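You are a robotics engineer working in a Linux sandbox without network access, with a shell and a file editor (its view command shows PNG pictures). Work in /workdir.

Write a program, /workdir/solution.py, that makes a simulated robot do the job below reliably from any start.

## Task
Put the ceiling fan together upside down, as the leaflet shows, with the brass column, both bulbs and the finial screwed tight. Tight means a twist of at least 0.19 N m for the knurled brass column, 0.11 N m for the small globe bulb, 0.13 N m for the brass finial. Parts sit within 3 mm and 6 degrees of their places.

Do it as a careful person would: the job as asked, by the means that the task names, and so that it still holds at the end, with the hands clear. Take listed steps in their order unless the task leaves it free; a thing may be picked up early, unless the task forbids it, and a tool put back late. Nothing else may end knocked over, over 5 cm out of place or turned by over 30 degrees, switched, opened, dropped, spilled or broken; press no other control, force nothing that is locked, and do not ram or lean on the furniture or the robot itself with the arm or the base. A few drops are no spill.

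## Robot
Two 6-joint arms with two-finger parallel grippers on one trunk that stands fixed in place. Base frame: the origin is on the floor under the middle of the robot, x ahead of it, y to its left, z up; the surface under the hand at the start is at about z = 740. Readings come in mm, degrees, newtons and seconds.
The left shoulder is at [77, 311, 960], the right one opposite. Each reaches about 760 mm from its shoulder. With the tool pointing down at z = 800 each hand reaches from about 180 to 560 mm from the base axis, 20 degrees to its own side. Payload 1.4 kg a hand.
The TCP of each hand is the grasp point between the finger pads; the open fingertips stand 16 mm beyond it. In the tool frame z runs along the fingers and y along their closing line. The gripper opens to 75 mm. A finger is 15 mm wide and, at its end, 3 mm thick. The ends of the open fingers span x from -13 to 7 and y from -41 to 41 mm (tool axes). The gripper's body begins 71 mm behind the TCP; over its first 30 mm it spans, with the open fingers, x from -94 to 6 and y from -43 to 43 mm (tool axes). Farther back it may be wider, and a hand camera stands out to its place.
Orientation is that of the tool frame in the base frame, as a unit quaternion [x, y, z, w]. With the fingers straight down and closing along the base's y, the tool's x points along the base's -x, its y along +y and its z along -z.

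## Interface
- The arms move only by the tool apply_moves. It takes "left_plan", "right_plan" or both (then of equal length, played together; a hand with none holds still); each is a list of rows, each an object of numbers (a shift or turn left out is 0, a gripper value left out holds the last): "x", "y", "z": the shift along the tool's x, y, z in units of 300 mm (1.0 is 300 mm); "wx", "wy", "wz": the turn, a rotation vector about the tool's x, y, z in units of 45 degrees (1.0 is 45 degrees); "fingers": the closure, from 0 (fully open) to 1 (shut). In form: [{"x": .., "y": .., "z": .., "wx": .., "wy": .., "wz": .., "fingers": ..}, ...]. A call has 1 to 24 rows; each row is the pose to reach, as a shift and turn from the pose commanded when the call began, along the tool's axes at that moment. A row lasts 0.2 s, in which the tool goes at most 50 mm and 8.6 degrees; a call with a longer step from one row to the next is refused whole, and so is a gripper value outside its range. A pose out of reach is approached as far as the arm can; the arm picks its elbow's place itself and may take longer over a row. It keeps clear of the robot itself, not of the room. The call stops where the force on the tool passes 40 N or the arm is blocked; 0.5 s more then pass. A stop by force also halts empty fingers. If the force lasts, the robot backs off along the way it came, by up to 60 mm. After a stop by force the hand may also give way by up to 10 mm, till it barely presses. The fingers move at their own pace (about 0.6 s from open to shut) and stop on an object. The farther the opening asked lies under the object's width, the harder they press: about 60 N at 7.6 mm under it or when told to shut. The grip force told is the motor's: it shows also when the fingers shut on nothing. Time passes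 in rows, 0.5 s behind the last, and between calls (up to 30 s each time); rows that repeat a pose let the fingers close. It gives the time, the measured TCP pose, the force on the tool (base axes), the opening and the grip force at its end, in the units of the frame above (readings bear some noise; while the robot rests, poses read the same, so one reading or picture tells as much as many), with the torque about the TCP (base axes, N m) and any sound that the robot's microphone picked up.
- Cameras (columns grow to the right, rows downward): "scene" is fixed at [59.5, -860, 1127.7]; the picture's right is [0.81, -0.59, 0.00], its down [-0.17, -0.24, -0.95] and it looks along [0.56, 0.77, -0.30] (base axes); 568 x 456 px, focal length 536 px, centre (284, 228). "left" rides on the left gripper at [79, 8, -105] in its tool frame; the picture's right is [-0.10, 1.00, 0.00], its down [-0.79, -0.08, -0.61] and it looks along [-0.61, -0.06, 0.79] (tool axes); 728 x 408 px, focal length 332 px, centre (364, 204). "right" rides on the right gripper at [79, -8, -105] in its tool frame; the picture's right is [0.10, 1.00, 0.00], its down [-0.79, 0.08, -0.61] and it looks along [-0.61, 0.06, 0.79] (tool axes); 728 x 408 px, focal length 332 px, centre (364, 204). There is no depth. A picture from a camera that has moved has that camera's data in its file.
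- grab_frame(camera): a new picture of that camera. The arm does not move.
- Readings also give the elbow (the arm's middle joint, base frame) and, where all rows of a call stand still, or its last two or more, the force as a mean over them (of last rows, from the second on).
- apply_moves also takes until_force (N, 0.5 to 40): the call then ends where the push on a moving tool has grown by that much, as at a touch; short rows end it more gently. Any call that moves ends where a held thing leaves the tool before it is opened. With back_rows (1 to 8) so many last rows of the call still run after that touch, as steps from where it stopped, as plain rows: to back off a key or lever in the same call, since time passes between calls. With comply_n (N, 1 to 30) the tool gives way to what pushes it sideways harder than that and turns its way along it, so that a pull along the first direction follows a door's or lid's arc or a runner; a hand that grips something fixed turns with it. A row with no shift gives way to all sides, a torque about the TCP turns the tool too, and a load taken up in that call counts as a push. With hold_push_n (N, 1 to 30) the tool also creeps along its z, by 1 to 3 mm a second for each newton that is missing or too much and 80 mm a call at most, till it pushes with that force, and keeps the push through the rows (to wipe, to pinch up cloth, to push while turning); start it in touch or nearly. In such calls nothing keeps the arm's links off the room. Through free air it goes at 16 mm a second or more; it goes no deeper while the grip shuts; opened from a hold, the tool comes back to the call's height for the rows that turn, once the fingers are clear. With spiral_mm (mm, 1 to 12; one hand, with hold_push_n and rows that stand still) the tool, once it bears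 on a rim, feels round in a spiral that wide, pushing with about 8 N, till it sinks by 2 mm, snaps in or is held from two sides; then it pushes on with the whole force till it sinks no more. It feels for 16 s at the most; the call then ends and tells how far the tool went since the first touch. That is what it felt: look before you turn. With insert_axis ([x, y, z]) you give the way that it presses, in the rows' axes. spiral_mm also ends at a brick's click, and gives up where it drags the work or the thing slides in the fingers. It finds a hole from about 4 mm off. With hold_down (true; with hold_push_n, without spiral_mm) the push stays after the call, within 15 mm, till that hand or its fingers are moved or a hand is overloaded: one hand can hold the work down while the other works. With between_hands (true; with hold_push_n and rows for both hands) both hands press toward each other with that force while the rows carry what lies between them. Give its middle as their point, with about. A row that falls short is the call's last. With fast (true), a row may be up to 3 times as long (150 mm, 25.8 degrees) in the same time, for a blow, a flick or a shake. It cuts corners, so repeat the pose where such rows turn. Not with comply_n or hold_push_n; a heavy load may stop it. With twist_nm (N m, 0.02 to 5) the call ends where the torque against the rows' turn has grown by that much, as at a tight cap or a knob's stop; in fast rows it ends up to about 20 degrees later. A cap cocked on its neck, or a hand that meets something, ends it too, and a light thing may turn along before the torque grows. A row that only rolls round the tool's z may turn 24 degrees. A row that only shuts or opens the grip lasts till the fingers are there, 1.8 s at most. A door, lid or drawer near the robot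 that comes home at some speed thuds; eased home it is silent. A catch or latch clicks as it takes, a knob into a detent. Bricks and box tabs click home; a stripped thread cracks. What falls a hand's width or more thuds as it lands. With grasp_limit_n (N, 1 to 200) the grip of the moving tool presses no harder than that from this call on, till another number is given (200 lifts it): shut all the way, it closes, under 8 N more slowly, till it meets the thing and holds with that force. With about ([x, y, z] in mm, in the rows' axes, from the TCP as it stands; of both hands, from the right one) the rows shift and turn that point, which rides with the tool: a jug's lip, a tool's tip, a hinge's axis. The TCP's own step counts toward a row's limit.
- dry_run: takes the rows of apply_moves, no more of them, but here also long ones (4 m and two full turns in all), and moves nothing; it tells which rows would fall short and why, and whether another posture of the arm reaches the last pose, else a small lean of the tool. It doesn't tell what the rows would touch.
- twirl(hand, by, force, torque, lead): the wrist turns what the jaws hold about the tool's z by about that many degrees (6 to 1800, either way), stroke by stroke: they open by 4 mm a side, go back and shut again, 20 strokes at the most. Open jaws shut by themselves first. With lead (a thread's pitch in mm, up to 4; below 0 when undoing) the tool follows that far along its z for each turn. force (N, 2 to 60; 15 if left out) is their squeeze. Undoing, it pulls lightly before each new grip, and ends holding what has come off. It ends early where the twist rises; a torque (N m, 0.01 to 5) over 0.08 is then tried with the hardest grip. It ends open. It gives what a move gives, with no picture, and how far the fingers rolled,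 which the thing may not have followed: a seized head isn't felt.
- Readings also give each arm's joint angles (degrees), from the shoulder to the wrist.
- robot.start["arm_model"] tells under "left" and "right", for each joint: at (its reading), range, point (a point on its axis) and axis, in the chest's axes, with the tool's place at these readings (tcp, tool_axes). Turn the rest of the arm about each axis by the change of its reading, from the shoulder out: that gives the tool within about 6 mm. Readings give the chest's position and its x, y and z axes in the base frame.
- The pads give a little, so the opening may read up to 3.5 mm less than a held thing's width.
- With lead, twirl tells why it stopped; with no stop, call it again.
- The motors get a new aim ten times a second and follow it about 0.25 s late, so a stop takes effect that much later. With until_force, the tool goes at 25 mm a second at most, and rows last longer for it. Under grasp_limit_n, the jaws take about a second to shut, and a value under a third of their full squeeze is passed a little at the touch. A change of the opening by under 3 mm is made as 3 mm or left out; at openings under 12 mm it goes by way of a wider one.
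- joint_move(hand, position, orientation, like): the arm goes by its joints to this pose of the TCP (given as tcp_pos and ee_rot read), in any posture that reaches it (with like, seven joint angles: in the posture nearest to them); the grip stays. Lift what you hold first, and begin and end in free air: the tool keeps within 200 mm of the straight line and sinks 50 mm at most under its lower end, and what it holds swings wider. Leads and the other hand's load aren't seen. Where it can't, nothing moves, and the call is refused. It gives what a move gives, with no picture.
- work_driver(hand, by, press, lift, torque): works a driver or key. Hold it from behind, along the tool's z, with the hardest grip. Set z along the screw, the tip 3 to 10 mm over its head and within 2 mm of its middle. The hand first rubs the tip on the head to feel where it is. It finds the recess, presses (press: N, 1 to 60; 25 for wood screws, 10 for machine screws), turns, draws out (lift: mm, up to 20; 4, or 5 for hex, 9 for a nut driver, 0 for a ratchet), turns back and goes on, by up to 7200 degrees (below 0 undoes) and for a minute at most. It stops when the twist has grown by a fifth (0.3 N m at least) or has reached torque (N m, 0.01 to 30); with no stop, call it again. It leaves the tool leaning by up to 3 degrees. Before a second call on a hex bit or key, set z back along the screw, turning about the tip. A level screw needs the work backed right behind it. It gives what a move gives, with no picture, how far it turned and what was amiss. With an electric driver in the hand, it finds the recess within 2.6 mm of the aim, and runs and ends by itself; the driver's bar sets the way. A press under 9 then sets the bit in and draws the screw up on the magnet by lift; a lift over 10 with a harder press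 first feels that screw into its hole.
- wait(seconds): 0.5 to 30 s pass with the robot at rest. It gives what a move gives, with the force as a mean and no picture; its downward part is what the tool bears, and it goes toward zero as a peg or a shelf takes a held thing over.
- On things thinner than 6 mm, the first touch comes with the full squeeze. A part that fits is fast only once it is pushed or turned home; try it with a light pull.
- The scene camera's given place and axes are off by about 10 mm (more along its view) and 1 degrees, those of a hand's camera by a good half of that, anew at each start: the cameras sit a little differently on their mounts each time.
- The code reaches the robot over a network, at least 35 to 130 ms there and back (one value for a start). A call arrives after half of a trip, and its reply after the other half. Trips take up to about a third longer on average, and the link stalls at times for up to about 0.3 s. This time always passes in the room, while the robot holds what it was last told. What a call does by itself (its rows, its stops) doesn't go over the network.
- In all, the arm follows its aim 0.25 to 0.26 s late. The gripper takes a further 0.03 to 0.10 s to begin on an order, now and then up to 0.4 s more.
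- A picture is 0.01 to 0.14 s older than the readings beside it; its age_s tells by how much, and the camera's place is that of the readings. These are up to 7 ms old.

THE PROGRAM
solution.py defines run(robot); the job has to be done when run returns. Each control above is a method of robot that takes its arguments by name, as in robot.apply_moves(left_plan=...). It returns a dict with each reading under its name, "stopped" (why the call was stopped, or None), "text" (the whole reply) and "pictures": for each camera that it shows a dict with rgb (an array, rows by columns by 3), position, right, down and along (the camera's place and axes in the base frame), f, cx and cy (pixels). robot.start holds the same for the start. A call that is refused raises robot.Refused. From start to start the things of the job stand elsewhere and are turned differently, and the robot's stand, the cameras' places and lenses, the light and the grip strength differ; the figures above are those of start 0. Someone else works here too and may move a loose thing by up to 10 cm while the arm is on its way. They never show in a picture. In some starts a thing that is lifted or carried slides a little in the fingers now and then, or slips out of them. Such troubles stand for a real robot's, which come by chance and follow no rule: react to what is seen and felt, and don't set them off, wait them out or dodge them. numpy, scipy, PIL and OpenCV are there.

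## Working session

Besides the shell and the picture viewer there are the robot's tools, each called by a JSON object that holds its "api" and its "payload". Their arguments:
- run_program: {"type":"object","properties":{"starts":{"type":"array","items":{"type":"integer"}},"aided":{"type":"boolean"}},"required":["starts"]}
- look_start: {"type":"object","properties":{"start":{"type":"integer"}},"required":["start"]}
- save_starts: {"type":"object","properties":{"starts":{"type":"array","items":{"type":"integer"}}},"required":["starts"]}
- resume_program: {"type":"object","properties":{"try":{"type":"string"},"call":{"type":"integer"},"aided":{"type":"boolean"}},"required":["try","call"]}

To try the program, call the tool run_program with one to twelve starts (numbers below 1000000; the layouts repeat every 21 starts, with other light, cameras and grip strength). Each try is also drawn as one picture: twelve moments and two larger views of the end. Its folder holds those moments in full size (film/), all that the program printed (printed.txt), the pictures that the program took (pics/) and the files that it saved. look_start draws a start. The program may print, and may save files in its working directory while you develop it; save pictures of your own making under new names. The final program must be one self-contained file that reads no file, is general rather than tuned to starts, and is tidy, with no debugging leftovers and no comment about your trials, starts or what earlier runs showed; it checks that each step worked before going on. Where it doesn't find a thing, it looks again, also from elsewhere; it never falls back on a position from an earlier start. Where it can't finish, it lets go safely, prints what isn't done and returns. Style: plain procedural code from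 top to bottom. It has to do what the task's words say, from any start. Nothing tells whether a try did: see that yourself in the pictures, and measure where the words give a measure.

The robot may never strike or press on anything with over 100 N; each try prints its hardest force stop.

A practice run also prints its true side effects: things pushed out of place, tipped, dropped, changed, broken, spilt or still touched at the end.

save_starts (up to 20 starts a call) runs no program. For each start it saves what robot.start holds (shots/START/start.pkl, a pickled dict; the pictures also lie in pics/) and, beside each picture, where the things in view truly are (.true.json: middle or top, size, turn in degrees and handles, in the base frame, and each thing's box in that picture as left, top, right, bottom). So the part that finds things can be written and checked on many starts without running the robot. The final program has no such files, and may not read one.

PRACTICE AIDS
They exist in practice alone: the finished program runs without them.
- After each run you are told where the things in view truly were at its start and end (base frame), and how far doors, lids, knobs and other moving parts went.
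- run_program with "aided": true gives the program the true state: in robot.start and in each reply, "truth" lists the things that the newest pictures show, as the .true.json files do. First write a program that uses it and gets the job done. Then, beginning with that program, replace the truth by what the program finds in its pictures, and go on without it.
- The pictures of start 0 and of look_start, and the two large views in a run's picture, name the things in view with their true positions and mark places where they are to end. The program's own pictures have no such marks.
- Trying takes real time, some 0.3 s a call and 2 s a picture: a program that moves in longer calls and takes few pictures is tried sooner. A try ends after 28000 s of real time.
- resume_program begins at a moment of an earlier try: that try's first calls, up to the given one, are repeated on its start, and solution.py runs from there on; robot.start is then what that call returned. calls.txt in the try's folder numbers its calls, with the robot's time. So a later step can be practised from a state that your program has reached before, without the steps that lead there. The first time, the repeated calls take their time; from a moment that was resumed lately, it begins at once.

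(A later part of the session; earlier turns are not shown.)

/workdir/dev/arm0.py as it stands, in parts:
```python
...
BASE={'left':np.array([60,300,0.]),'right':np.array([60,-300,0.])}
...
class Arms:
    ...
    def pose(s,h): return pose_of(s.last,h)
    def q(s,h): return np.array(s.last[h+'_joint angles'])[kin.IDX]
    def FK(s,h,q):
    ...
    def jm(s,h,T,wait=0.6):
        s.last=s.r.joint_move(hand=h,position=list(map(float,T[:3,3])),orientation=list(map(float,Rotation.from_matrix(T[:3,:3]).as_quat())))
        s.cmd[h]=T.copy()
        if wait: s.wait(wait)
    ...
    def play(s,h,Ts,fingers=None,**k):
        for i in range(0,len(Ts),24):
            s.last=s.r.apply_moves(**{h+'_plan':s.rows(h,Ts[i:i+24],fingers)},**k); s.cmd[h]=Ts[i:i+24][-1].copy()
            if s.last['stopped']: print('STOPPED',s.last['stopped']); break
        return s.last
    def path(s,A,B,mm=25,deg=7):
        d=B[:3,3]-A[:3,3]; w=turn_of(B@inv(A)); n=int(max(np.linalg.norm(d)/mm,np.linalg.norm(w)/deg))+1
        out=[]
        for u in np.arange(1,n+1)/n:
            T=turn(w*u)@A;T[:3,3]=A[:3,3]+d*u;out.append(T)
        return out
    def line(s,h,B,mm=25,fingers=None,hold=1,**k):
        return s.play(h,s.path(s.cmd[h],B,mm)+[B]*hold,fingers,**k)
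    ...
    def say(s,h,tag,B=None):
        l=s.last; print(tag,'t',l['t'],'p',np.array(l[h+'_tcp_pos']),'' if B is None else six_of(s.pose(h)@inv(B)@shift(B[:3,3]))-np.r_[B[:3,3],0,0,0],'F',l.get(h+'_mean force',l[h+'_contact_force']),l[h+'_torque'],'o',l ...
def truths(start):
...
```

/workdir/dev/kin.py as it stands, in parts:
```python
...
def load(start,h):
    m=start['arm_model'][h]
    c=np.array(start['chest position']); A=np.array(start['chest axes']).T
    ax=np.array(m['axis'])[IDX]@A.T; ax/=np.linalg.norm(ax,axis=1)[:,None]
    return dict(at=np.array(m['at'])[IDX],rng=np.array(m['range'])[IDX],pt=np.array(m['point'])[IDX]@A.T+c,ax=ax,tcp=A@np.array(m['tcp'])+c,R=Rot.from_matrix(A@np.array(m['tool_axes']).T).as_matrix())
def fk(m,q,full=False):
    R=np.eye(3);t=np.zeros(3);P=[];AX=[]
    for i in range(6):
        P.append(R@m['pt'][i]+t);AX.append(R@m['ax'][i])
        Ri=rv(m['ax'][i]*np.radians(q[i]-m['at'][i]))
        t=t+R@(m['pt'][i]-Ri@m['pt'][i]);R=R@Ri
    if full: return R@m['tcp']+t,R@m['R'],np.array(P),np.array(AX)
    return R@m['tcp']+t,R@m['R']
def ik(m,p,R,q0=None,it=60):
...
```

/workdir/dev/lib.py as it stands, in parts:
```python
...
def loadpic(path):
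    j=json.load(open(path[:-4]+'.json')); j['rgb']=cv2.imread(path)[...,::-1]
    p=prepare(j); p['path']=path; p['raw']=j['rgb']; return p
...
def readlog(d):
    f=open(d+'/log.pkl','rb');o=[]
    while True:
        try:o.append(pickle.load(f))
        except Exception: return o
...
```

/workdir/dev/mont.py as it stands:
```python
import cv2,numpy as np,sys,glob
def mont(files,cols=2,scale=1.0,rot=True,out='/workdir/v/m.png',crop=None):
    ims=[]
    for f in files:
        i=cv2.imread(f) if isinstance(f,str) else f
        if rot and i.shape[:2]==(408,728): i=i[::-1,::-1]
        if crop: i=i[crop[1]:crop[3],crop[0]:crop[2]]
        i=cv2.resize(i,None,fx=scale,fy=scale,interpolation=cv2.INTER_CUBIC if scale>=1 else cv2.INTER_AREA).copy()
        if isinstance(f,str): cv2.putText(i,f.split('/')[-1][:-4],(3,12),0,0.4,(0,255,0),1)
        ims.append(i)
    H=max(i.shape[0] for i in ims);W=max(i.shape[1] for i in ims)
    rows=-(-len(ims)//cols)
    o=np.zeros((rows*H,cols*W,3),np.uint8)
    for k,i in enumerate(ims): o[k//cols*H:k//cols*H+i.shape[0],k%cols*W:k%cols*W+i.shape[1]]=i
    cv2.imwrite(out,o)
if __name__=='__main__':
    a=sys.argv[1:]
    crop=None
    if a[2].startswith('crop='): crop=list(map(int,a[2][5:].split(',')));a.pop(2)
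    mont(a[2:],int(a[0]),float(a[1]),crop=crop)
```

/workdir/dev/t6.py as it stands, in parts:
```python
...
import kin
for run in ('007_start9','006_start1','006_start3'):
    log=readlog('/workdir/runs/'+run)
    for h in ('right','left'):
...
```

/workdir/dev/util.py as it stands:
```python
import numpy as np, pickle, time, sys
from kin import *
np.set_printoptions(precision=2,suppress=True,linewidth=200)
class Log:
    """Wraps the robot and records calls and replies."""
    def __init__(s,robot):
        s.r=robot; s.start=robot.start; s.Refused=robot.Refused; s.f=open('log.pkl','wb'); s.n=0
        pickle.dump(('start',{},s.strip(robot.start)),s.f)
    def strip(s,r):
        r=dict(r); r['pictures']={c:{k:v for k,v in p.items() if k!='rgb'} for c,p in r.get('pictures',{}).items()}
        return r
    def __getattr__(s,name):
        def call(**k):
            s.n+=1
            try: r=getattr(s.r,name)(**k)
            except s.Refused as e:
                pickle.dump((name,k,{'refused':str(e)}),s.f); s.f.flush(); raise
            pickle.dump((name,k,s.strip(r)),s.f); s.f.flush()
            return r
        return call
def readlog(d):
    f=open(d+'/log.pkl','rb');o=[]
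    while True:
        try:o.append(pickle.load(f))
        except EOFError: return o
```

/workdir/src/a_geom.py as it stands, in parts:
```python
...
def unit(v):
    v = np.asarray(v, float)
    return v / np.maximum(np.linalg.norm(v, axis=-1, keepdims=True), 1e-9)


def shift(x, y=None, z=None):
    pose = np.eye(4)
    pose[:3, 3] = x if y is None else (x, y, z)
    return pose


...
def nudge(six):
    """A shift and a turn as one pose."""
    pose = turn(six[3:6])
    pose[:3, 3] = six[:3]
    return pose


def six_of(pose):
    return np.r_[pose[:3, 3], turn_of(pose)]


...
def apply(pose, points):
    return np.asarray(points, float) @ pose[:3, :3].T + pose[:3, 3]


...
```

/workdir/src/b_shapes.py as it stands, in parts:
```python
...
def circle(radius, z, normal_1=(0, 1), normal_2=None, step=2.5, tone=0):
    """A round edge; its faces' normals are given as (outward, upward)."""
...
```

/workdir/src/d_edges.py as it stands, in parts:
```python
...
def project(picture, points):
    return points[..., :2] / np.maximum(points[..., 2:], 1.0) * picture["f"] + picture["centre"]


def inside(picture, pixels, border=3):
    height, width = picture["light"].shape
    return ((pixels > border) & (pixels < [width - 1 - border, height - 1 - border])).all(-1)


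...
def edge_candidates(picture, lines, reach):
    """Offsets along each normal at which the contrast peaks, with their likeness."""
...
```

View /workdir/v/m2.png

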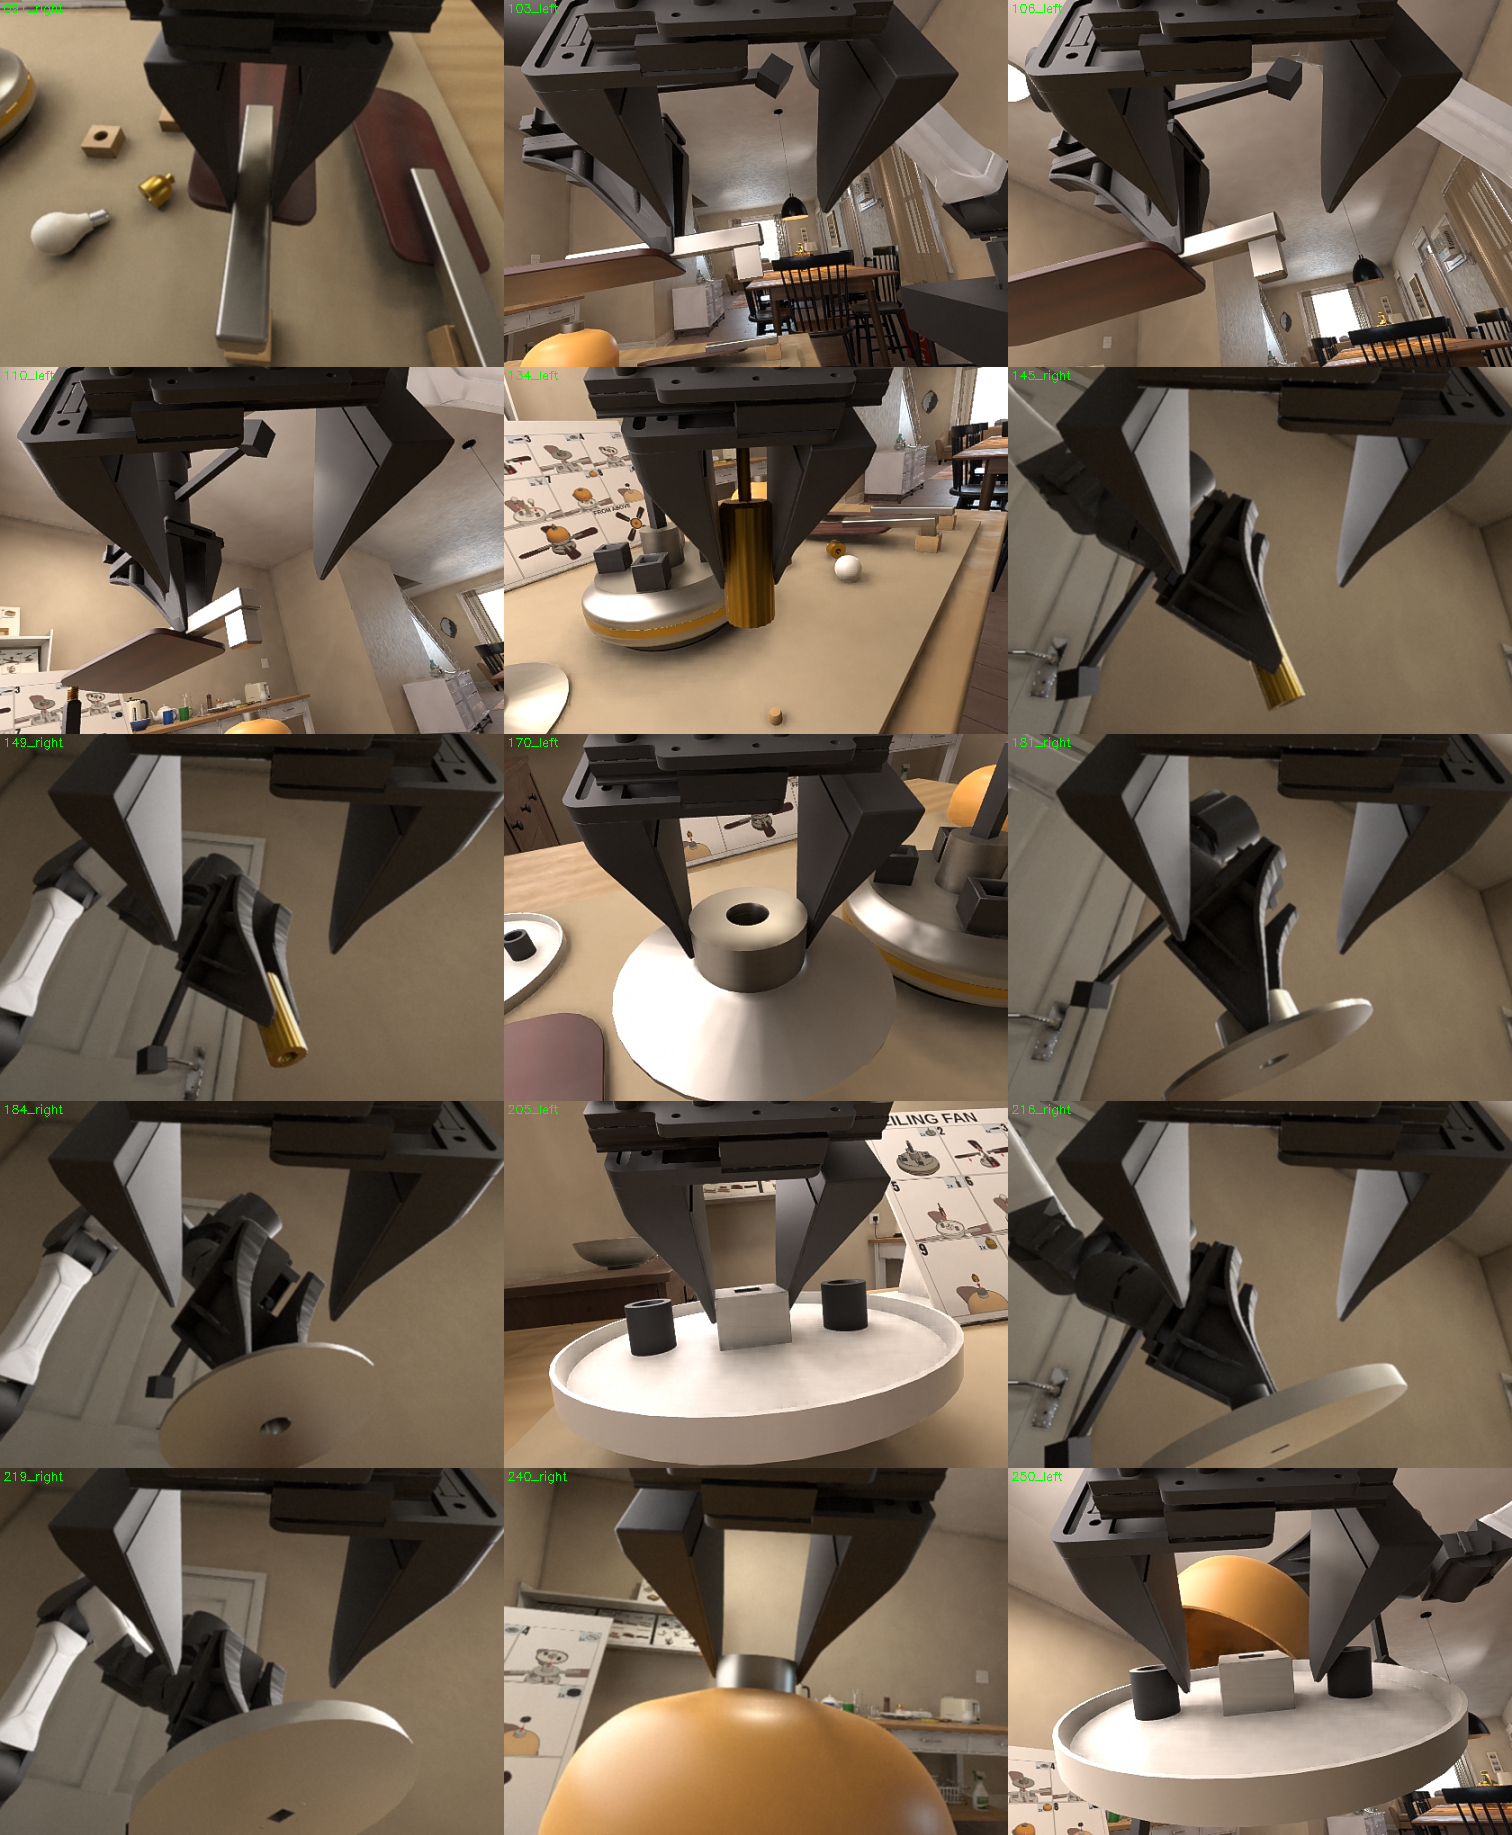

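```bash
cd /workdir
python - <<'E'
import sys;sys.path.insert(0,'dev')
from mont import mont
mont(['runs/009_start7/pics/005_left.png','runs/009_start7/pics/033_right.png'],1,2.6,crop=(90,0,680,270))
E
```

```text
(no output)
```

View /workdir/v/m.png

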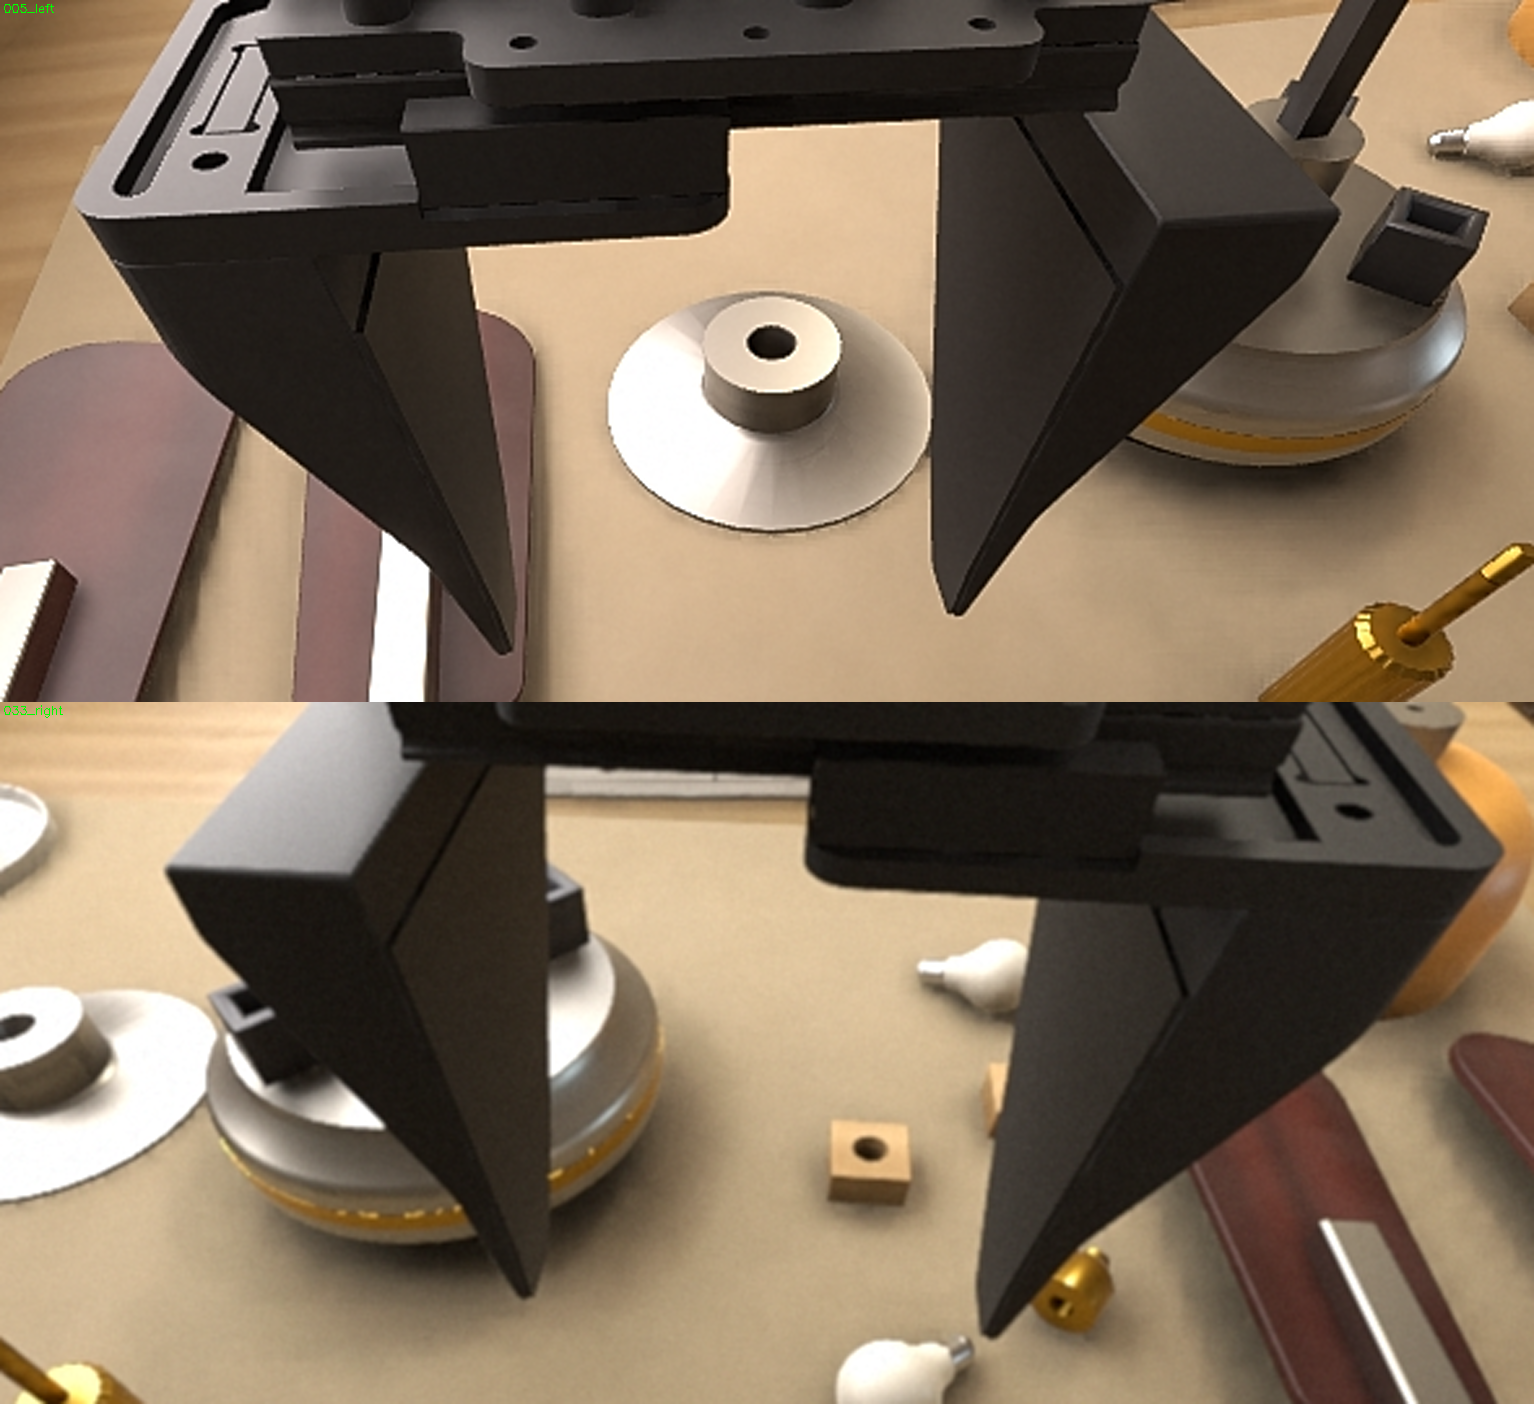

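```bash
cd /workdir/dev && cat ../runs/009_start7/pics/005_left.json; cat > fing.py <<'E'
from lib import *
def mount0(h):
    s=1 if h=='left' else -1
    T=np.eye(4);T[:3]=np.c_[[-.1*s,1,0],[-.79,-.08*s,-.61],[-.61,-.06*s,.79],[79,8*s,-105]];T[:3,:3]=Rotation.from_matrix(T[:3,:3]).as_matrix();return T
ref=loadpic('../runs/009_start7/pics/005_left.png')
def ray(u,v,M):
    px=np.array([727-(90+(u+.5)/2.6-.5),407-((v+.5)/2.6-.5)]);return M[:3,3],M[:3,:3]@np.r_[(px-ref['centre'])/ref['f'],1]
def hit(u,v,M,axis,val):
    o,d=ray(u,v,M);return o+d*(val-o[axis])/d[axis]
M=mount0('left')
# shift the mount so that the tips land where they should
from scipy.optimize import least_squares
def res(t):
    M2=shift(t)@M
    return np.r_[hit(506,653,M2,2,16)[:2]-[5,39],hit(954,613,M2,2,16)[:2]-[5,-39]]
t=least_squares(res,np.zeros(3)).x;print(t);M=shift(t)@M
lines=[ # side, points (u,v,axis,value), listed with the dark side on the right when going along (in the rotated view)
 (1,[(500,653,0,5),(425,560,0,5),(205,388,0,3),(175,355,0,3),(112,262,0,5),(77,203,0,5)]),
 (1,[(468,248,1,37.5),(514,590,1,37.5),(512,650,1,37.5),(500,653,0,5)]),
 (1,[(690,234,0,5),(468,247,0,5)]),
 (1,[(729,125,1,17),(729,205,0,5)]),
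 (-1,[(1148,8,2,-55),(1340,212,0,5),(1300,276,0,5),(1037,515,0,5),(962,613,0,5),(946,611,1,-37.5),(932,555,1,-37.5),(940,120,1,-37.5)]),
 (0,[(940,120,0,4),(730,127,0,4)]),
]
V=[];SEG=[]
for side,pts in lines:
    P=[hit(u,v,M,a,val)-Y*37.5*side for u,v,a,val in pts];print(side,np.array(P).round(1).tolist())
    for i in range(len(P)-1): SEG.append((len(V)+i,len(V)+i+1,side))
    V+=P
pickle.dump((np.array(V),SEG),open('fing0.pkl','wb'))
E
python fing.py
```

```text
{"position": [314.7, 189.4, 1008.6], "right": [0.1208, 0.9927, -0.0019], "down": [0.7931, -0.0954, 0.6016], "along": [0.5971, -0.0742, -0.7988], "f": 332.2, "cx": 364.0, "cy": 204.0, "age_s": 0.104}[ 2.48  3.34 -8.12]
1 [[5.0, 2.5, 16.0], [5.0, 7.9, -11.9], [3.0, 24.2, -45.0], [3.0, 25.1, -50.0], [5.0, 24.1, -63.2], [5.0, 23.9, -69.4]]
1 [[-38.5, 0.0, -33.6], [-5.5, 0.0, 12.8], [6.1, 0.0, 13.5], [5.0, 2.5, 16.0]]
1 [[5.0, -31.6, -62.6], [5.0, -9.5, -62.6]]
1 [[128.6, -20.5, -137.5], [5.0, -35.5, -65.5]]
-1 [[-60.7, -35.1, -55.0], [5.0, -26.5, -60.6], [5.0, -26.6, -52.4], [5.0, -8.3, -10.9], [5.0, -2.9, 16.1], [4.7, 0.0, 15.4], [-6.3, 0.0, 13.8], [-47.9, 0.0, -45.2]]
0 [[4.0, -17.9, -72.4], [4.0, 1.9, -72.8]]
```

```bash
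cd /workdir/dev && python t4.py 2>&1 | cut -c1-230 | tail -48
```

```text
0 [-39.   5.  97.  78.  90. -38.] world err [-5.2  3.  -1.3] rot cam [-0.8 -1.3 -0.5] mount [-0.3 -0.9 -0.6  0.   0.   0.2]
9 [26. 32. 85. 26. 90. -0.] world err [-7.3  5.7 -0.7] rot cam [-0.7 -0.8 -0.7] mount [ 0.1 -0.2 -0.8  0.  -0.   0.2]
16 [ 17.  33.  85.  26.  65. -28.] world err [-6.6  0.9  0.4] rot cam [ 0.1 -1.3 -1.1] mount [ 0.6 -0.2 -1.2 -0.   0.   0.2]
36 [ 25.  27. 118.   6.  89.  -1.] world err [-6.4  4.9  0.1] rot cam [-0.9 -0.8 -0.7] mount [-0.1 -0.6 -1.1  0.   0.1  0.2]
43 [ 30.  31. 108.  27. 116.  62.] world err [-0.6  5.6 -0.1] rot cam [-1.1 -0.3  1.1] mount [-0.5 -0.  -0.7  0.1 -0.1  0.1]
50 [ 17.  12. 140.  -0.  90.   0.] world err [-5.6  4.4  0.4] rot cam [-1.1 -1.2 -0.5] mount [ 0.  -0.5 -0.8 -0.1 -0.   0.2]
57 [ 24.  16. 130.  20. 116.  63.] world err [-0.4  5.4  0.3] rot cam [-1.1 -0.2  1.3] mount [-0.9 -0.1 -0.   0.1 -0.   0.1]
64 [ 38. -11. 143.  19.  90.   1.] world err [-6.3  3.2 -0.6] rot cam [-0.9 -1.4 -0.7] mount [ 0.3 -0.7 -1.2 -0.1  0.   0.3]
72 [-12.  23. 119.  19.  91.   0.] world err [-3.3  6.7  0.2] rot cam [-1.  -0.9 -0.2] mount [-0.5 -0.9 -0.9  0.1 -0.1  0.1]
79 [-11.  26. 111.  39. 109.  81.] world err [2.  2.3 1.9] rot cam [-0.2  0.5  1.7] mount [-0.8  0.3  0.2  0.  -0.1 -0. ]
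86 [  6.  26. 116.  35. 134.  87.] world err [3.2 4.  1.2] rot cam [-0.1 -0.3  2. ] mount [-0.9 -0.2  0.3 -0.  -0.1  0. ]
93 [-8. 42. 69. 67. 99. 81.] world err [2.6 2.7 1.4] rot cam [-0.5  0.5  1.3] mount [-0.3  0.4  0.1  0.  -0.1  0.1]
100 [ 23.  44.  72.  76. 132. 107.] world err [4.  6.8 0.3] rot cam [-0.1 -0.   2.3] mount [-0.5  0.   0.4  0.  -0.   0.1]
9 right 25 mount rms [2.08 2.22 1.55 0.86 0.56 1.11] x [ 6.3 -0.8 -3.2 -0.7 -0.9 -0.4]
9 right 25 off rms [1.28 1.69 1.2  0.29 0.2  0.25] x [ 3.9  0.5 -3.3  0.4 -0.3 -0.2  0.3 -1.1  1.9 -2.3  0.7  0.7]
9 right 25 off+flex rms [1.42 1.32 0.98 0.25 0.21 0.23] x [ 3.9 -1.1 -1.8  0.1 -0.3 -0.2  0.3 -2.1  1.6 -2.1  0.7  0.7  0.   0.1  0.   0.6  1.3  0. ]
9 right 25 off+flex+base rms [0.61 0.59 0.51 0.11 0.17 0.09] x [ 3.1 -0.7 -1.5  0.3 -0.1 -0.2 -1.1  0.1  0.6 -2.1  0.7  0.8  0.   0.   0.   0.6  1.4  0.   2.8 -0.4  0.4  0.  -0.9  1.4]
9 left 12 mount rms [1.97 1.93 1.55 0.35 0.34 0.71] x [ -8.1 -11.  -13.9  -1.6   1.4  -1.3]
9 left 12 off rms [2.59 1.76 1.5  0.24 0.27 0.28] x [ -3.4 -12.1 -15.7  -0.6   0.   -0.1   0.1  -0.5   0.8  -1.4   0.3   2. ]
9 left 12 off+flex rms [2.29 1.51 1.31 0.18 0.18 0.29] x [ -3.5 -13.  -13.8  -1.    0.2  -0.    0.1  -1.1   0.8  -1.5   0.1   1.9   0.    0.   -0.    0.7   3.2  -0. ]
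9 left 12 off+flex+base rms [0.57 0.5  0.53 0.13 0.17 0.07] x [ -2.1  -8.5 -12.4  -0.5   0.2  -0.3  -0.9   0.5   0.   -1.8   0.1   1.9  -0.    0.   -0.    0.3   2.    0.    2.2   0.7  -1.2  -0.1  -0.9  -1. ]
7 right 25 mount rms [5.72 3.62 2.25 1.36 1.17 1.87] x [ 7.3  0.3 -7.2 -1.2  0.5  0.7]
7 right 25 off rms [5.09 2.69 2.15 0.28 0.75 0.24] x [ 6.4  1.4 -6.9  0.6  0.6 -0.2 -0.3 -2.1  3.3 -3.9 -0.9  0.5]
7 right 25 off+flex rms [5.08 2.22 2.07 0.3  0.74 0.22] x [ 6.3 -0.1 -5.5  0.4  0.7 -0.3 -0.3 -3.3  3.1 -3.7 -0.9  0.5  0.   0.1  0.   0.5  1.1 -0. ]
7 right 25 off+flex+base rms [3.89 1.14 0.76 0.19 0.73 0.16] x [ 5.7  0.4 -4.2  0.6  0.6 -0.1 -0.6  0.3  0.3 -3.6 -0.9  0.5 -0.   0.   0.1  0.5  1.  -0.   0.7  0.5  3.3  0.1 -0.8  0.3]
7 left 12 mount rms [3.65 3.75 1.67 1.01 0.27 1.13] x [ 8.6  2.  -8.6  2.8 -1.4  2. ]
7 left 12 off rms [3.34 3.34 1.67 0.8  0.26 0.27] x [ 4.   5.2 -5.8  0.7 -0.4 -0.1  0.3  0.9 -0.8  2.   1.1 -2.1]
7 left 12 off+flex rms [3.42 3.25 1.61 0.8  0.22 0.27] x [ 3.9  4.5 -5.1  0.4 -0.3 -0.1  0.3  1.  -0.8  1.9  1.1 -2.1 -0.  -0.  -0.   0.5  1.3 -0. ]
7 left 12 off+flex+base rms [1.28 3.34 0.72 0.76 0.21 0.12] x [  4.3   4.6 -10.6   0.2  -0.5  -0.2  -2.8  -0.1   0.4   2.2   1.1  -2.2  -0.    0.1  -0.1   0.8   2.1  -0.    3.7  -3.4  -7.1  -0.1  -0.6  -2.9]
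```

```bash
cd /workdir/dev && cat > fing2.py <<'E'
from lib import *
from fing import mount0
V,SEG=pickle.load(open('fing0.pkl','rb'))
V[12]=[5,-35.5,-74]; V0=V.copy()
def edge_maps(p,slack):
    sx,sy=p['slopes']; xx,xy,yy=(sx*sx).sum(2),(sx*sy).sum(2),(sy*sy).sum(2); floor=(1.5+0.025*p['light'])**2; out=[]
    k=cv2.getStructuringElement(cv2.MORPH_ELLIPSE,(2*slack+1,)*2)
    for a in np.radians(np.arange(0,360,15)):
        c,s=np.cos(a),np.sin(a);c2=xx*c*c+2*xy*c*s+yy*s*s
        l=c2/(c2+9*floor)*(c2/(xx+yy+.3))**4*(sx[...,0]*c+sy[...,0]*s>0)
        out.append(cv2.GaussianBlur(cv2.dilate(l.astype(np.float32),k),(0,0),slack*.7))
    return np.array(out)
def pts(V,h,o):
    P=[];T=[];I=[]
    for a,b,side in SEG:
        n=NS[a]; u=((np.arange(n)+.5)/n)[:,None]
        P.append(V[a]+(V[b]-V[a])*u+Y*side*o/2);T.append(np.tile(unit(V[b]-V[a]),(n,1)));I.append(np.c_[np.full(n,a),np.full(n,b),u])
    s=np.array([1,1 if h=='left' else -1,1]);return np.vstack(P)*s,np.vstack(T)*s,np.vstack(I)
NS={a:max(1,int(np.linalg.norm(V[b]-V[a])/2.5)) for a,b,s in SEG}
def geo(p,M,P,T,h):
    C=inv(M);Q=apply(C,P);px=project(p,Q);al=project(p,Q+.1*T@C[:3,:3].T)-px
    n=unit(al[:,::-1]*[1,-1])*(1 if h=='left' else -1)
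    return px,n
rng=np.random.default_rng(0)
def coarse(p,h,o):
    M=mount0(h);P,T,_=pts(V,h,o);sig=np.array([6,6,6,.6,.6,.6]);x=np.zeros(6)
    for slack,sc in ((5,1),(3,.3),(2,.12)):
        mp=edge_maps(p,slack);px,n=geo(p,M@nudge(x),P,T,h);b=np.round(np.degrees(np.arctan2(n[:,1],n[:,0]))/15).astype(int)%24
        xs=x+rng.normal(size=(4000,6))*sig*sc;Q=apply(inv(M),P)
        Qs=Q[None]-xs[:,None,:3];Qs=Qs-np.cross(np.radians(xs[:,None,3:]),Qs);q=np.round(project(p,Qs)).astype(int)
        s=(mp[b[None],q[...,1].clip(0,407),q[...,0].clip(0,727)]*inside(p,q)).mean(1);x=xs[np.argsort(-s)[:5]].mean(0) if slack<5 else xs[s.argmax()]
    return M@nudge(x),s.max()
if __name__=='__main__':
    pics=[]
    for k in range(40):
        for h in ('left','right'):
            p=loadpic(f'../shots/{k}/pics/000_{h}.png');M,s=coarse(p,h,75);pics.append(dict(path=p['path'],h=h,o=75,key=(k,h),M=M,s=s))
    print(np.array([q['s'] for q in pics]));print(np.array([six_of(inv(mount0(q['h']))@q['M']) for q in pics]).std(0))
    pickle.dump(pics,open('fing1.pkl','wb'))
    ims=[]
    for q in pics[:6]:
        p=loadpic(q['path']);P,T,_=pts(V,q['h'],75);px,n=geo(p,q['M'],P,T,q['h']);im=np.ascontiguousarray(p['raw'][...,::-1])
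        for a,b in zip(px,n): cv2.line(im,tuple(a.round().astype(int)),tuple((a+4*b).round().astype(int)),(0,255,0),1)
        ims.append(im)
    mont(ims,2,1,crop=(0,0,728,300))
E
time python fing2.py | tail -8
```

```text
1 [[5.0, -31.6, -62.6], [5.0, -9.5, -62.6]]
1 [[128.6, -20.5, -137.5], [5.0, -35.5, -65.5]]
-1 [[-60.7, -35.1, -55.0], [5.0, -26.5, -60.6], [5.0, -26.6, -52.4], [5.0, -8.3, -10.9], [5.0, -2.9, 16.1], [4.7, 0.0, 15.4], [-6.3, 0.0, 13.8], [-47.9, 0.0, -45.2]]
0 [[4.0, -17.9, -72.4], [4.0, 1.9, -72.8]]
[0.64 0.65 0.77 0.71 0.81 0.72 0.75 0.73 0.77 0.72 0.81 0.69 0.68 0.59 0.86 0.66 0.71 0.72 0.69 0.73 0.76 0.69 0.75 0.76 0.82 0.67 0.67 0.71 0.81 0.75 0.74 0.75 0.64 0.74 0.73 0.69 0.75 0.76 0.72
 0.74 0.71 0.73 0.82 0.76 0.72 0.76 0.75 0.76 0.76 0.7  0.71 0.65 0.71 0.66 0.75 0.68 0.67 0.69 0.79 0.62 0.7  0.72 0.8  0.73 0.72 0.69 0.66 0.63 0.76 0.73 0.74 0.68 0.82 0.74 0.81 0.65 0.71 0.65
 0.69 0.72]
[3.11 3.72 6.63 0.46 0.52 0.39]
real	1m15.367s
user	1m11.626s
sys	0m3.788s
```

View /workdir/v/m.png

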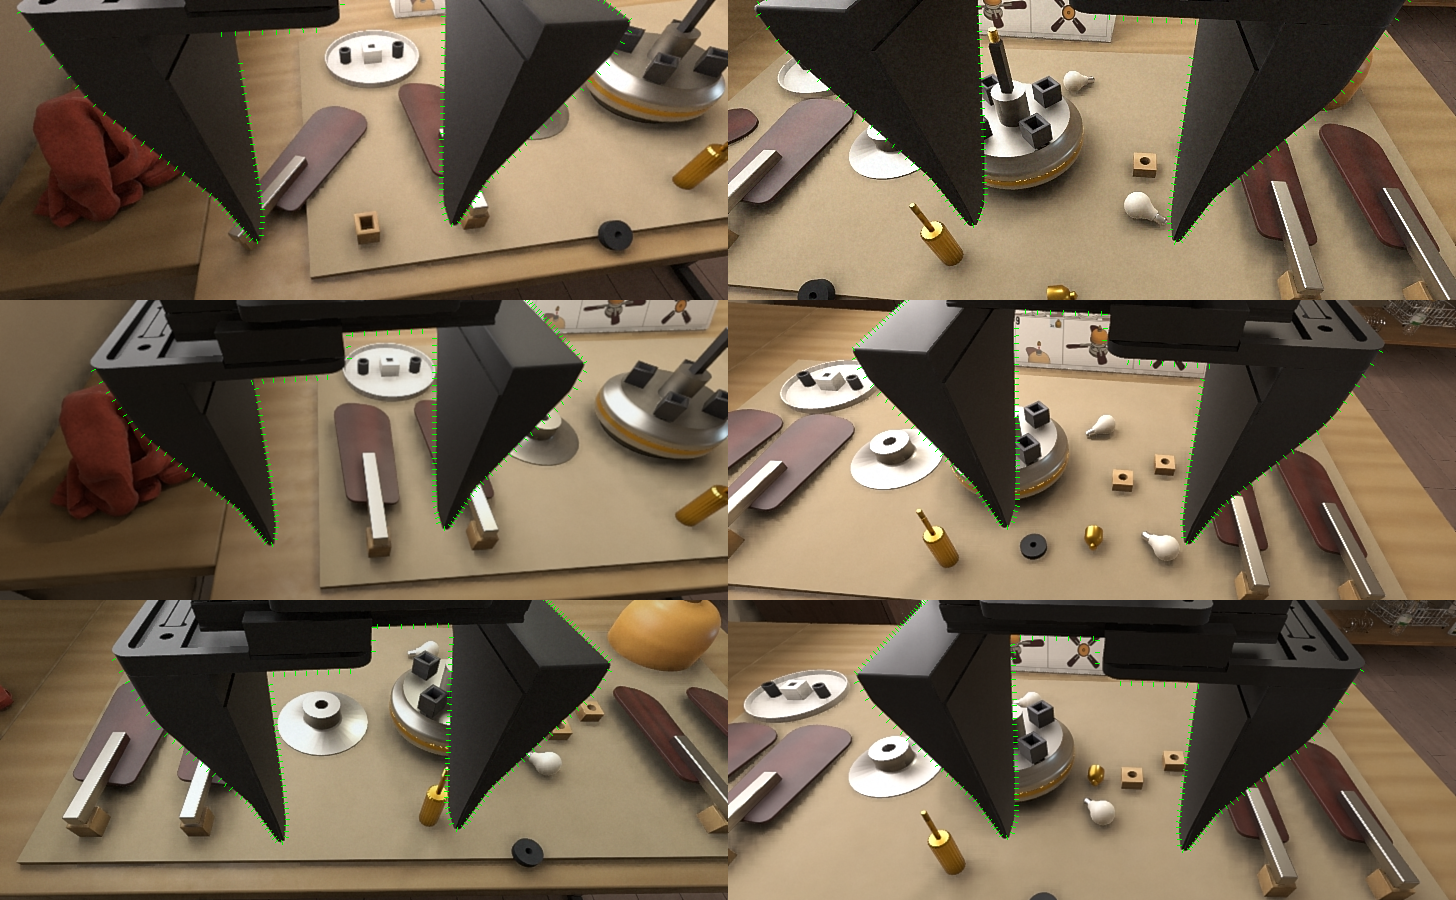

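```bash
cd /workdir/dev && cat > fing3.py <<'E'
from fing2 import *
import fing2
SEG[:]=[s for s in SEG if s[0]!=12]
pics=pickle.load(open('fing1.pkl','rb'))
MO={q['key']:q['M'] for q in pics}
for h,ns in (('left',(5,9,12,16)),('right',(33,37,40,43))):
    for n,o in zip(ns,(75,55,35,18)): pics.append(dict(path=f'../runs/009_start7/pics/{n:03d}_{h}.png',h=h,o=o,key=(7,h),w=4))
log=readlog('../runs/009_start7')
print([r[h+'_opening'] for h,a in (('left',(3,6,9,12)),('right',(26,29,32,35))) for r in [log[i][2] for i in a] if h+'_opening' in r])
keys=list(MO);nv=V.size
for width in (5,3,2,1.3,1,.8):
    groups=[]
    for q in pics:
        p=loadpic(q['path']);h=q['h'];M=MO[q['key']];P,T,I=pts(V,h,q['o']);px,n=geo(p,M,P,T,h)
        ok=inside(p,px)
        if q['o']<70: ok&=~((P[:,2]<-35)&(np.abs(P[:,1])<q['o']/2+3))&(I[:,0]!=22)
        P,px,n,I=P[ok],px[ok],n[ok],I[ok];J=np.zeros((len(P),nv+6))
        f=lambda M,P:((project(p,apply(inv(M),P))-px)*n).sum(1)*100
        for a in range(3):
            d=f(M,P+.01*np.eye(3)[a]*(-1 if a==1 and h=='right' else 1))
            J[np.arange(len(P)),I[:,0].astype(int)*3+a]=d*(1-I[:,2]);J[np.arange(len(P)),I[:,1].astype(int)*3+a]=d*I[:,2]
        for a in range(6): J[:,nv+a]=f(M@nudge(.01*np.eye(6)[a]),P)
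        groups.append((np.r_[np.arange(nv),nv+6*keys.index(q['key'])+np.arange(6)],J,q.get('w',1),I,*edge_candidates(p,dict(pixels=px,normals=n,tones=-np.ones(len(P))),int(2.5*width+1.5))))
    N=nv+6*len(keys);sig=np.r_[np.full(nv,3.),np.tile([4,4,8,.6,.6,.6],len(keys))]
    x0=np.r_[np.zeros(nv),np.concatenate([six_of(inv(mount0(k[1]))@MO[k]) for k in keys])];step=np.zeros(N)
    for it in range(5):
        A=np.diag(sig**-2.);b=-x0/sig**2;sc=np.zeros((30,2))
        for cols,J,w,I,off,lk in groups:
            sh=lk*np.exp(-.5*((off-(J@step[cols])[:,None])/width)**2);tot=sh.sum(1);aim=(sh*off).sum(1)/(tot+1e-9);tr=w*tot/(tot+.2)/(1+width**2)
            A[np.ix_(cols,cols)]+=J.T@(J*tr[:,None]);b[cols]+=J.T@(aim*tr);np.add.at(sc,I[:,0].astype(int),np.c_[np.minimum(tot,1),tot*0+1])
        step=np.linalg.solve(A,b)
    V+=step[:nv].reshape(-1,3)
    for i,k in enumerate(keys): MO[k]=MO[k]@nudge(step[nv+6*i:][:6])
    print(width,(sc[:,0]/(sc[:,1]+1e-9))[:23])
E=np.array([six_of(inv(mount0(k[1]))@MO[k]) for k in keys]);print(E.mean(0),E.std(0),E[:4],E[14:16],E[18:20],np.abs(E).max(0));print(V.round(1).tolist())
pickle.dump((V,SEG,MO),open('fing3.pkl','wb'))
ims=[]
for q in pics[:2]+pics[-7:-5]+pics[-3:-1]:
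    p=loadpic(q['path']);P,T,_=pts(V,q['h'],q['o']);px,n=geo(p,MO[q['key']],P,T,q['h']);im=np.ascontiguousarray(p['raw'][...,::-1])
    for a,b in zip(px,n): cv2.circle(im,tuple((a*16).round().astype(int)),12,(0,255,0),-1,cv2.LINE_AA,4)
    ims.append(im)
mont(ims,2,1.1,crop=(0,0,728,280))
E
time python fing3.py | tail -n +8
```

```text
[75.1, 55.1, 35.1, 18.1, 75.1]
5 [0.95 0.93 0.93 0.94 0.76 0.   0.94 0.96 0.84 0.   0.96 0.   0.   0.   0.53 0.92 0.92 0.9  0.84 0.85 0.83 0.   0.95]
3 [0.95 0.92 0.91 0.93 0.69 0.   0.93 0.93 0.67 0.   0.94 0.   0.   0.   0.52 0.91 0.9  0.86 0.9  0.81 0.81 0.   0.96]
2 [0.96 0.93 0.89 0.92 0.64 0.   0.92 0.92 0.34 0.   0.93 0.   0.   0.   0.52 0.91 0.9  0.87 0.88 0.8  0.8  0.   0.95]
1.3 [0.96 0.92 0.9  0.92 0.56 0.   0.9  0.89 0.23 0.   0.93 0.   0.   0.   0.51 0.9  0.9  0.88 0.67 0.79 0.78 0.   0.94]
1 [0.96 0.92 0.91 0.91 0.48 0.   0.89 0.87 0.19 0.   0.93 0.   0.   0.   0.51 0.9  0.9  0.88 0.5  0.78 0.76 0.   0.93]
0.8 [0.96 0.92 0.9  0.9  0.5  0.   0.86 0.86 0.19 0.   0.92 0.   0.   0.   0.5  0.9  0.89 0.88 0.42 0.77 0.74 0.   0.93]
[ 0.32 -0.   -0.08 -0.   -0.06  0.02] [2.95 3.59 6.57 0.35 0.24 0.36] [[-3.9  -3.76 10.01 -0.18 -0.05  0.03]
 [-5.08 -3.14 15.05  0.21 -0.43  0.29]
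 [-3.6  -0.92 -6.16 -0.27  0.12  0.36]
 [ 2.38 -2.01 -0.09 -0.2   0.1  -0.24]] [[ 3.2   4.25 -7.08  0.47 -0.29 -0.1 ]
 [ 6.75  1.23 -3.7   0.7   0.62 -0.04]] [[ -0.5   -8.93 -10.02  -0.15  -0.32   0.51]
 [  3.95  -0.13  -0.78   0.3   -0.13  -0.09]] [ 6.75  8.93 15.05  0.83  0.62  0.87]
[[4.8, 2.0, 15.9], [4.8, 6.9, -11.1], [5.0, 21.8, -47.1], [3.4, 23.8, -51.0], [2.7, 24.2, -65.0], [2.9, 24.2, -69.4], [-46.1, 1.0, -28.1], [-8.4, -1.0, 13.7], [5.0, -0.4, 16.9], [4.1, 2.4, 16.2], [5.7, -31.6, -63.3], [5.5, -9.5, -63.2], [5.0, -35.5, -74.0], [5.0, -35.5, -65.5], [-62.0, -25.8, -61.4], [5.4, -25.5, -61.4], [5.6, -25.4, -53.5], [5.3, -8.0, -11.2], [5.0, -3.5, 15.4], [4.3, -1.2, 17.5], [-8.2, -0.6, 14.8], [-56.0, -3.3, -39.2], [-1.7, -17.9, -69.8], [-1.7, 1.9, -69.8]]
real	0m16.686s
user	0m17.036s
sys	0m0.260s
```

View /workdir/v/m.png

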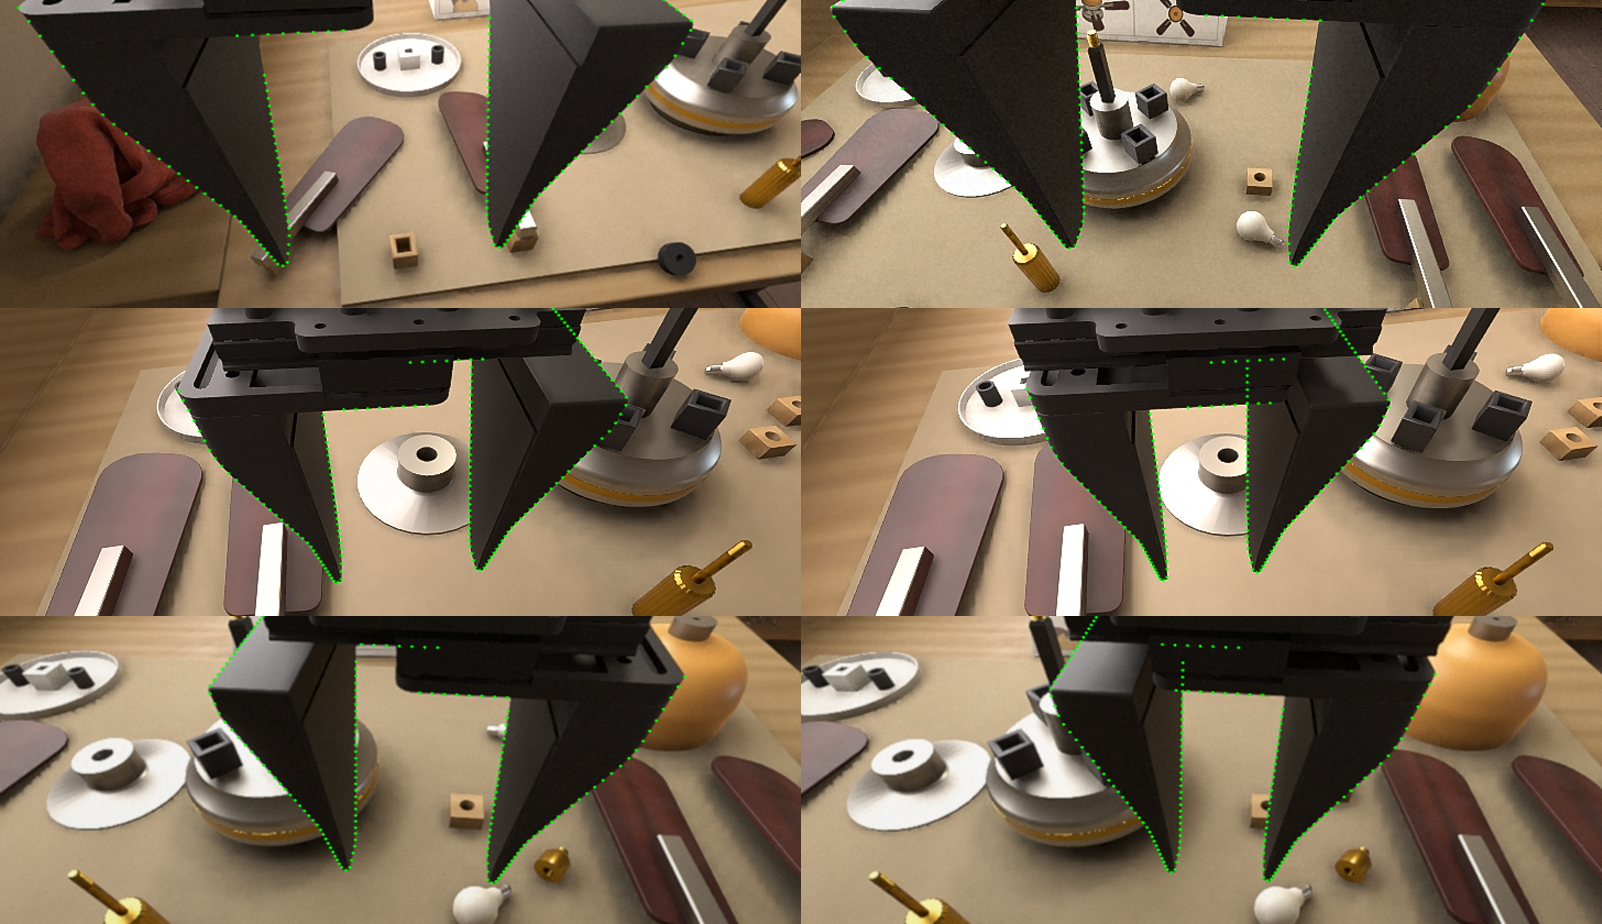

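```bash
cd /workdir/dev && cat > t8.py <<'E'
from arm0 import *
def replay(run):
    log=readlog('/workdir/runs/'+run); m={h:kin.load(log[0][2],h) for h in BASE}; cmd={h:None for h in BASE}; out=[]
    for i,(n,k,r) in enumerate(log):
        if 'refused' in r: continue
        if n=='joint_move':
            T=shift(np.array(k['position']));T[:3,:3]=Rotation.from_quat(k['orientation']).as_matrix();cmd[k['hand']]=T;hs=[k['hand']]
        elif n=='apply_moves':
            hs=[h for h in BASE if h+'_plan' in k]
            for h in hs:
                w=k[h+'_plan'][-1]
                if cmd[h] is not None: cmd[h]=cmd[h]@nudge(np.array([w.get(a,0) for a in ('x','y','z','wx','wy','wz')])*[300,300,300,45,45,45])
        elif n!='wait': continue
        for h in hs:
            if cmd[h] is None: continue
            q=np.array(r[h+'_joint angles'])[kin.IDX];qa,e=kin.ik(m[h],cmd[h][:3,3],cmd[h][:3,:3],q);p,R,P,AX=kin.fk(m[h],q,True)
            F=np.array(r[h+'_contact_force']);tau=np.cross(AX,p-P)@F/1000+AX@np.array(r[h+'_torque'])
            out.append((n,h,q,qa-q,-tau,r[h+'_opening'],e))
    return out
if __name__=='__main__':
  import matplotlib; matplotlib.use('Agg'); import matplotlib.pyplot as plt
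  fig,ax=plt.subplots(2,3,figsize=(15,9))
  for run,c in (('008_start0','r'),('009_start7','b'),('006_start1','g'),('007_start9','k')):
    o=[d for d in replay(run) if d[0]!='joint_move' and d[6]<.5];L=np.array([d[3] for d in o]);T=np.array([d[4] for d in o])
    for j in range(6): ax.flat[j].plot(L[:,j],T[:,j],c+('.-' if c=='r' else '.'),ms=4);ax.flat[j].grid(True)
  plt.tight_layout();plt.savefig('../v/m.png',dpi=90)
E
python t8.py
```

```text
Traceback (most recent call last):
  File "/workdir/dev/t8.py", line 21, in <module>
    import matplotlib; matplotlib.use('Agg'); import matplotlib.pyplot as plt
    ^^^^^^^^^^^^^^^^^
ModuleNotFoundError: No module named 'matplotlib'
```

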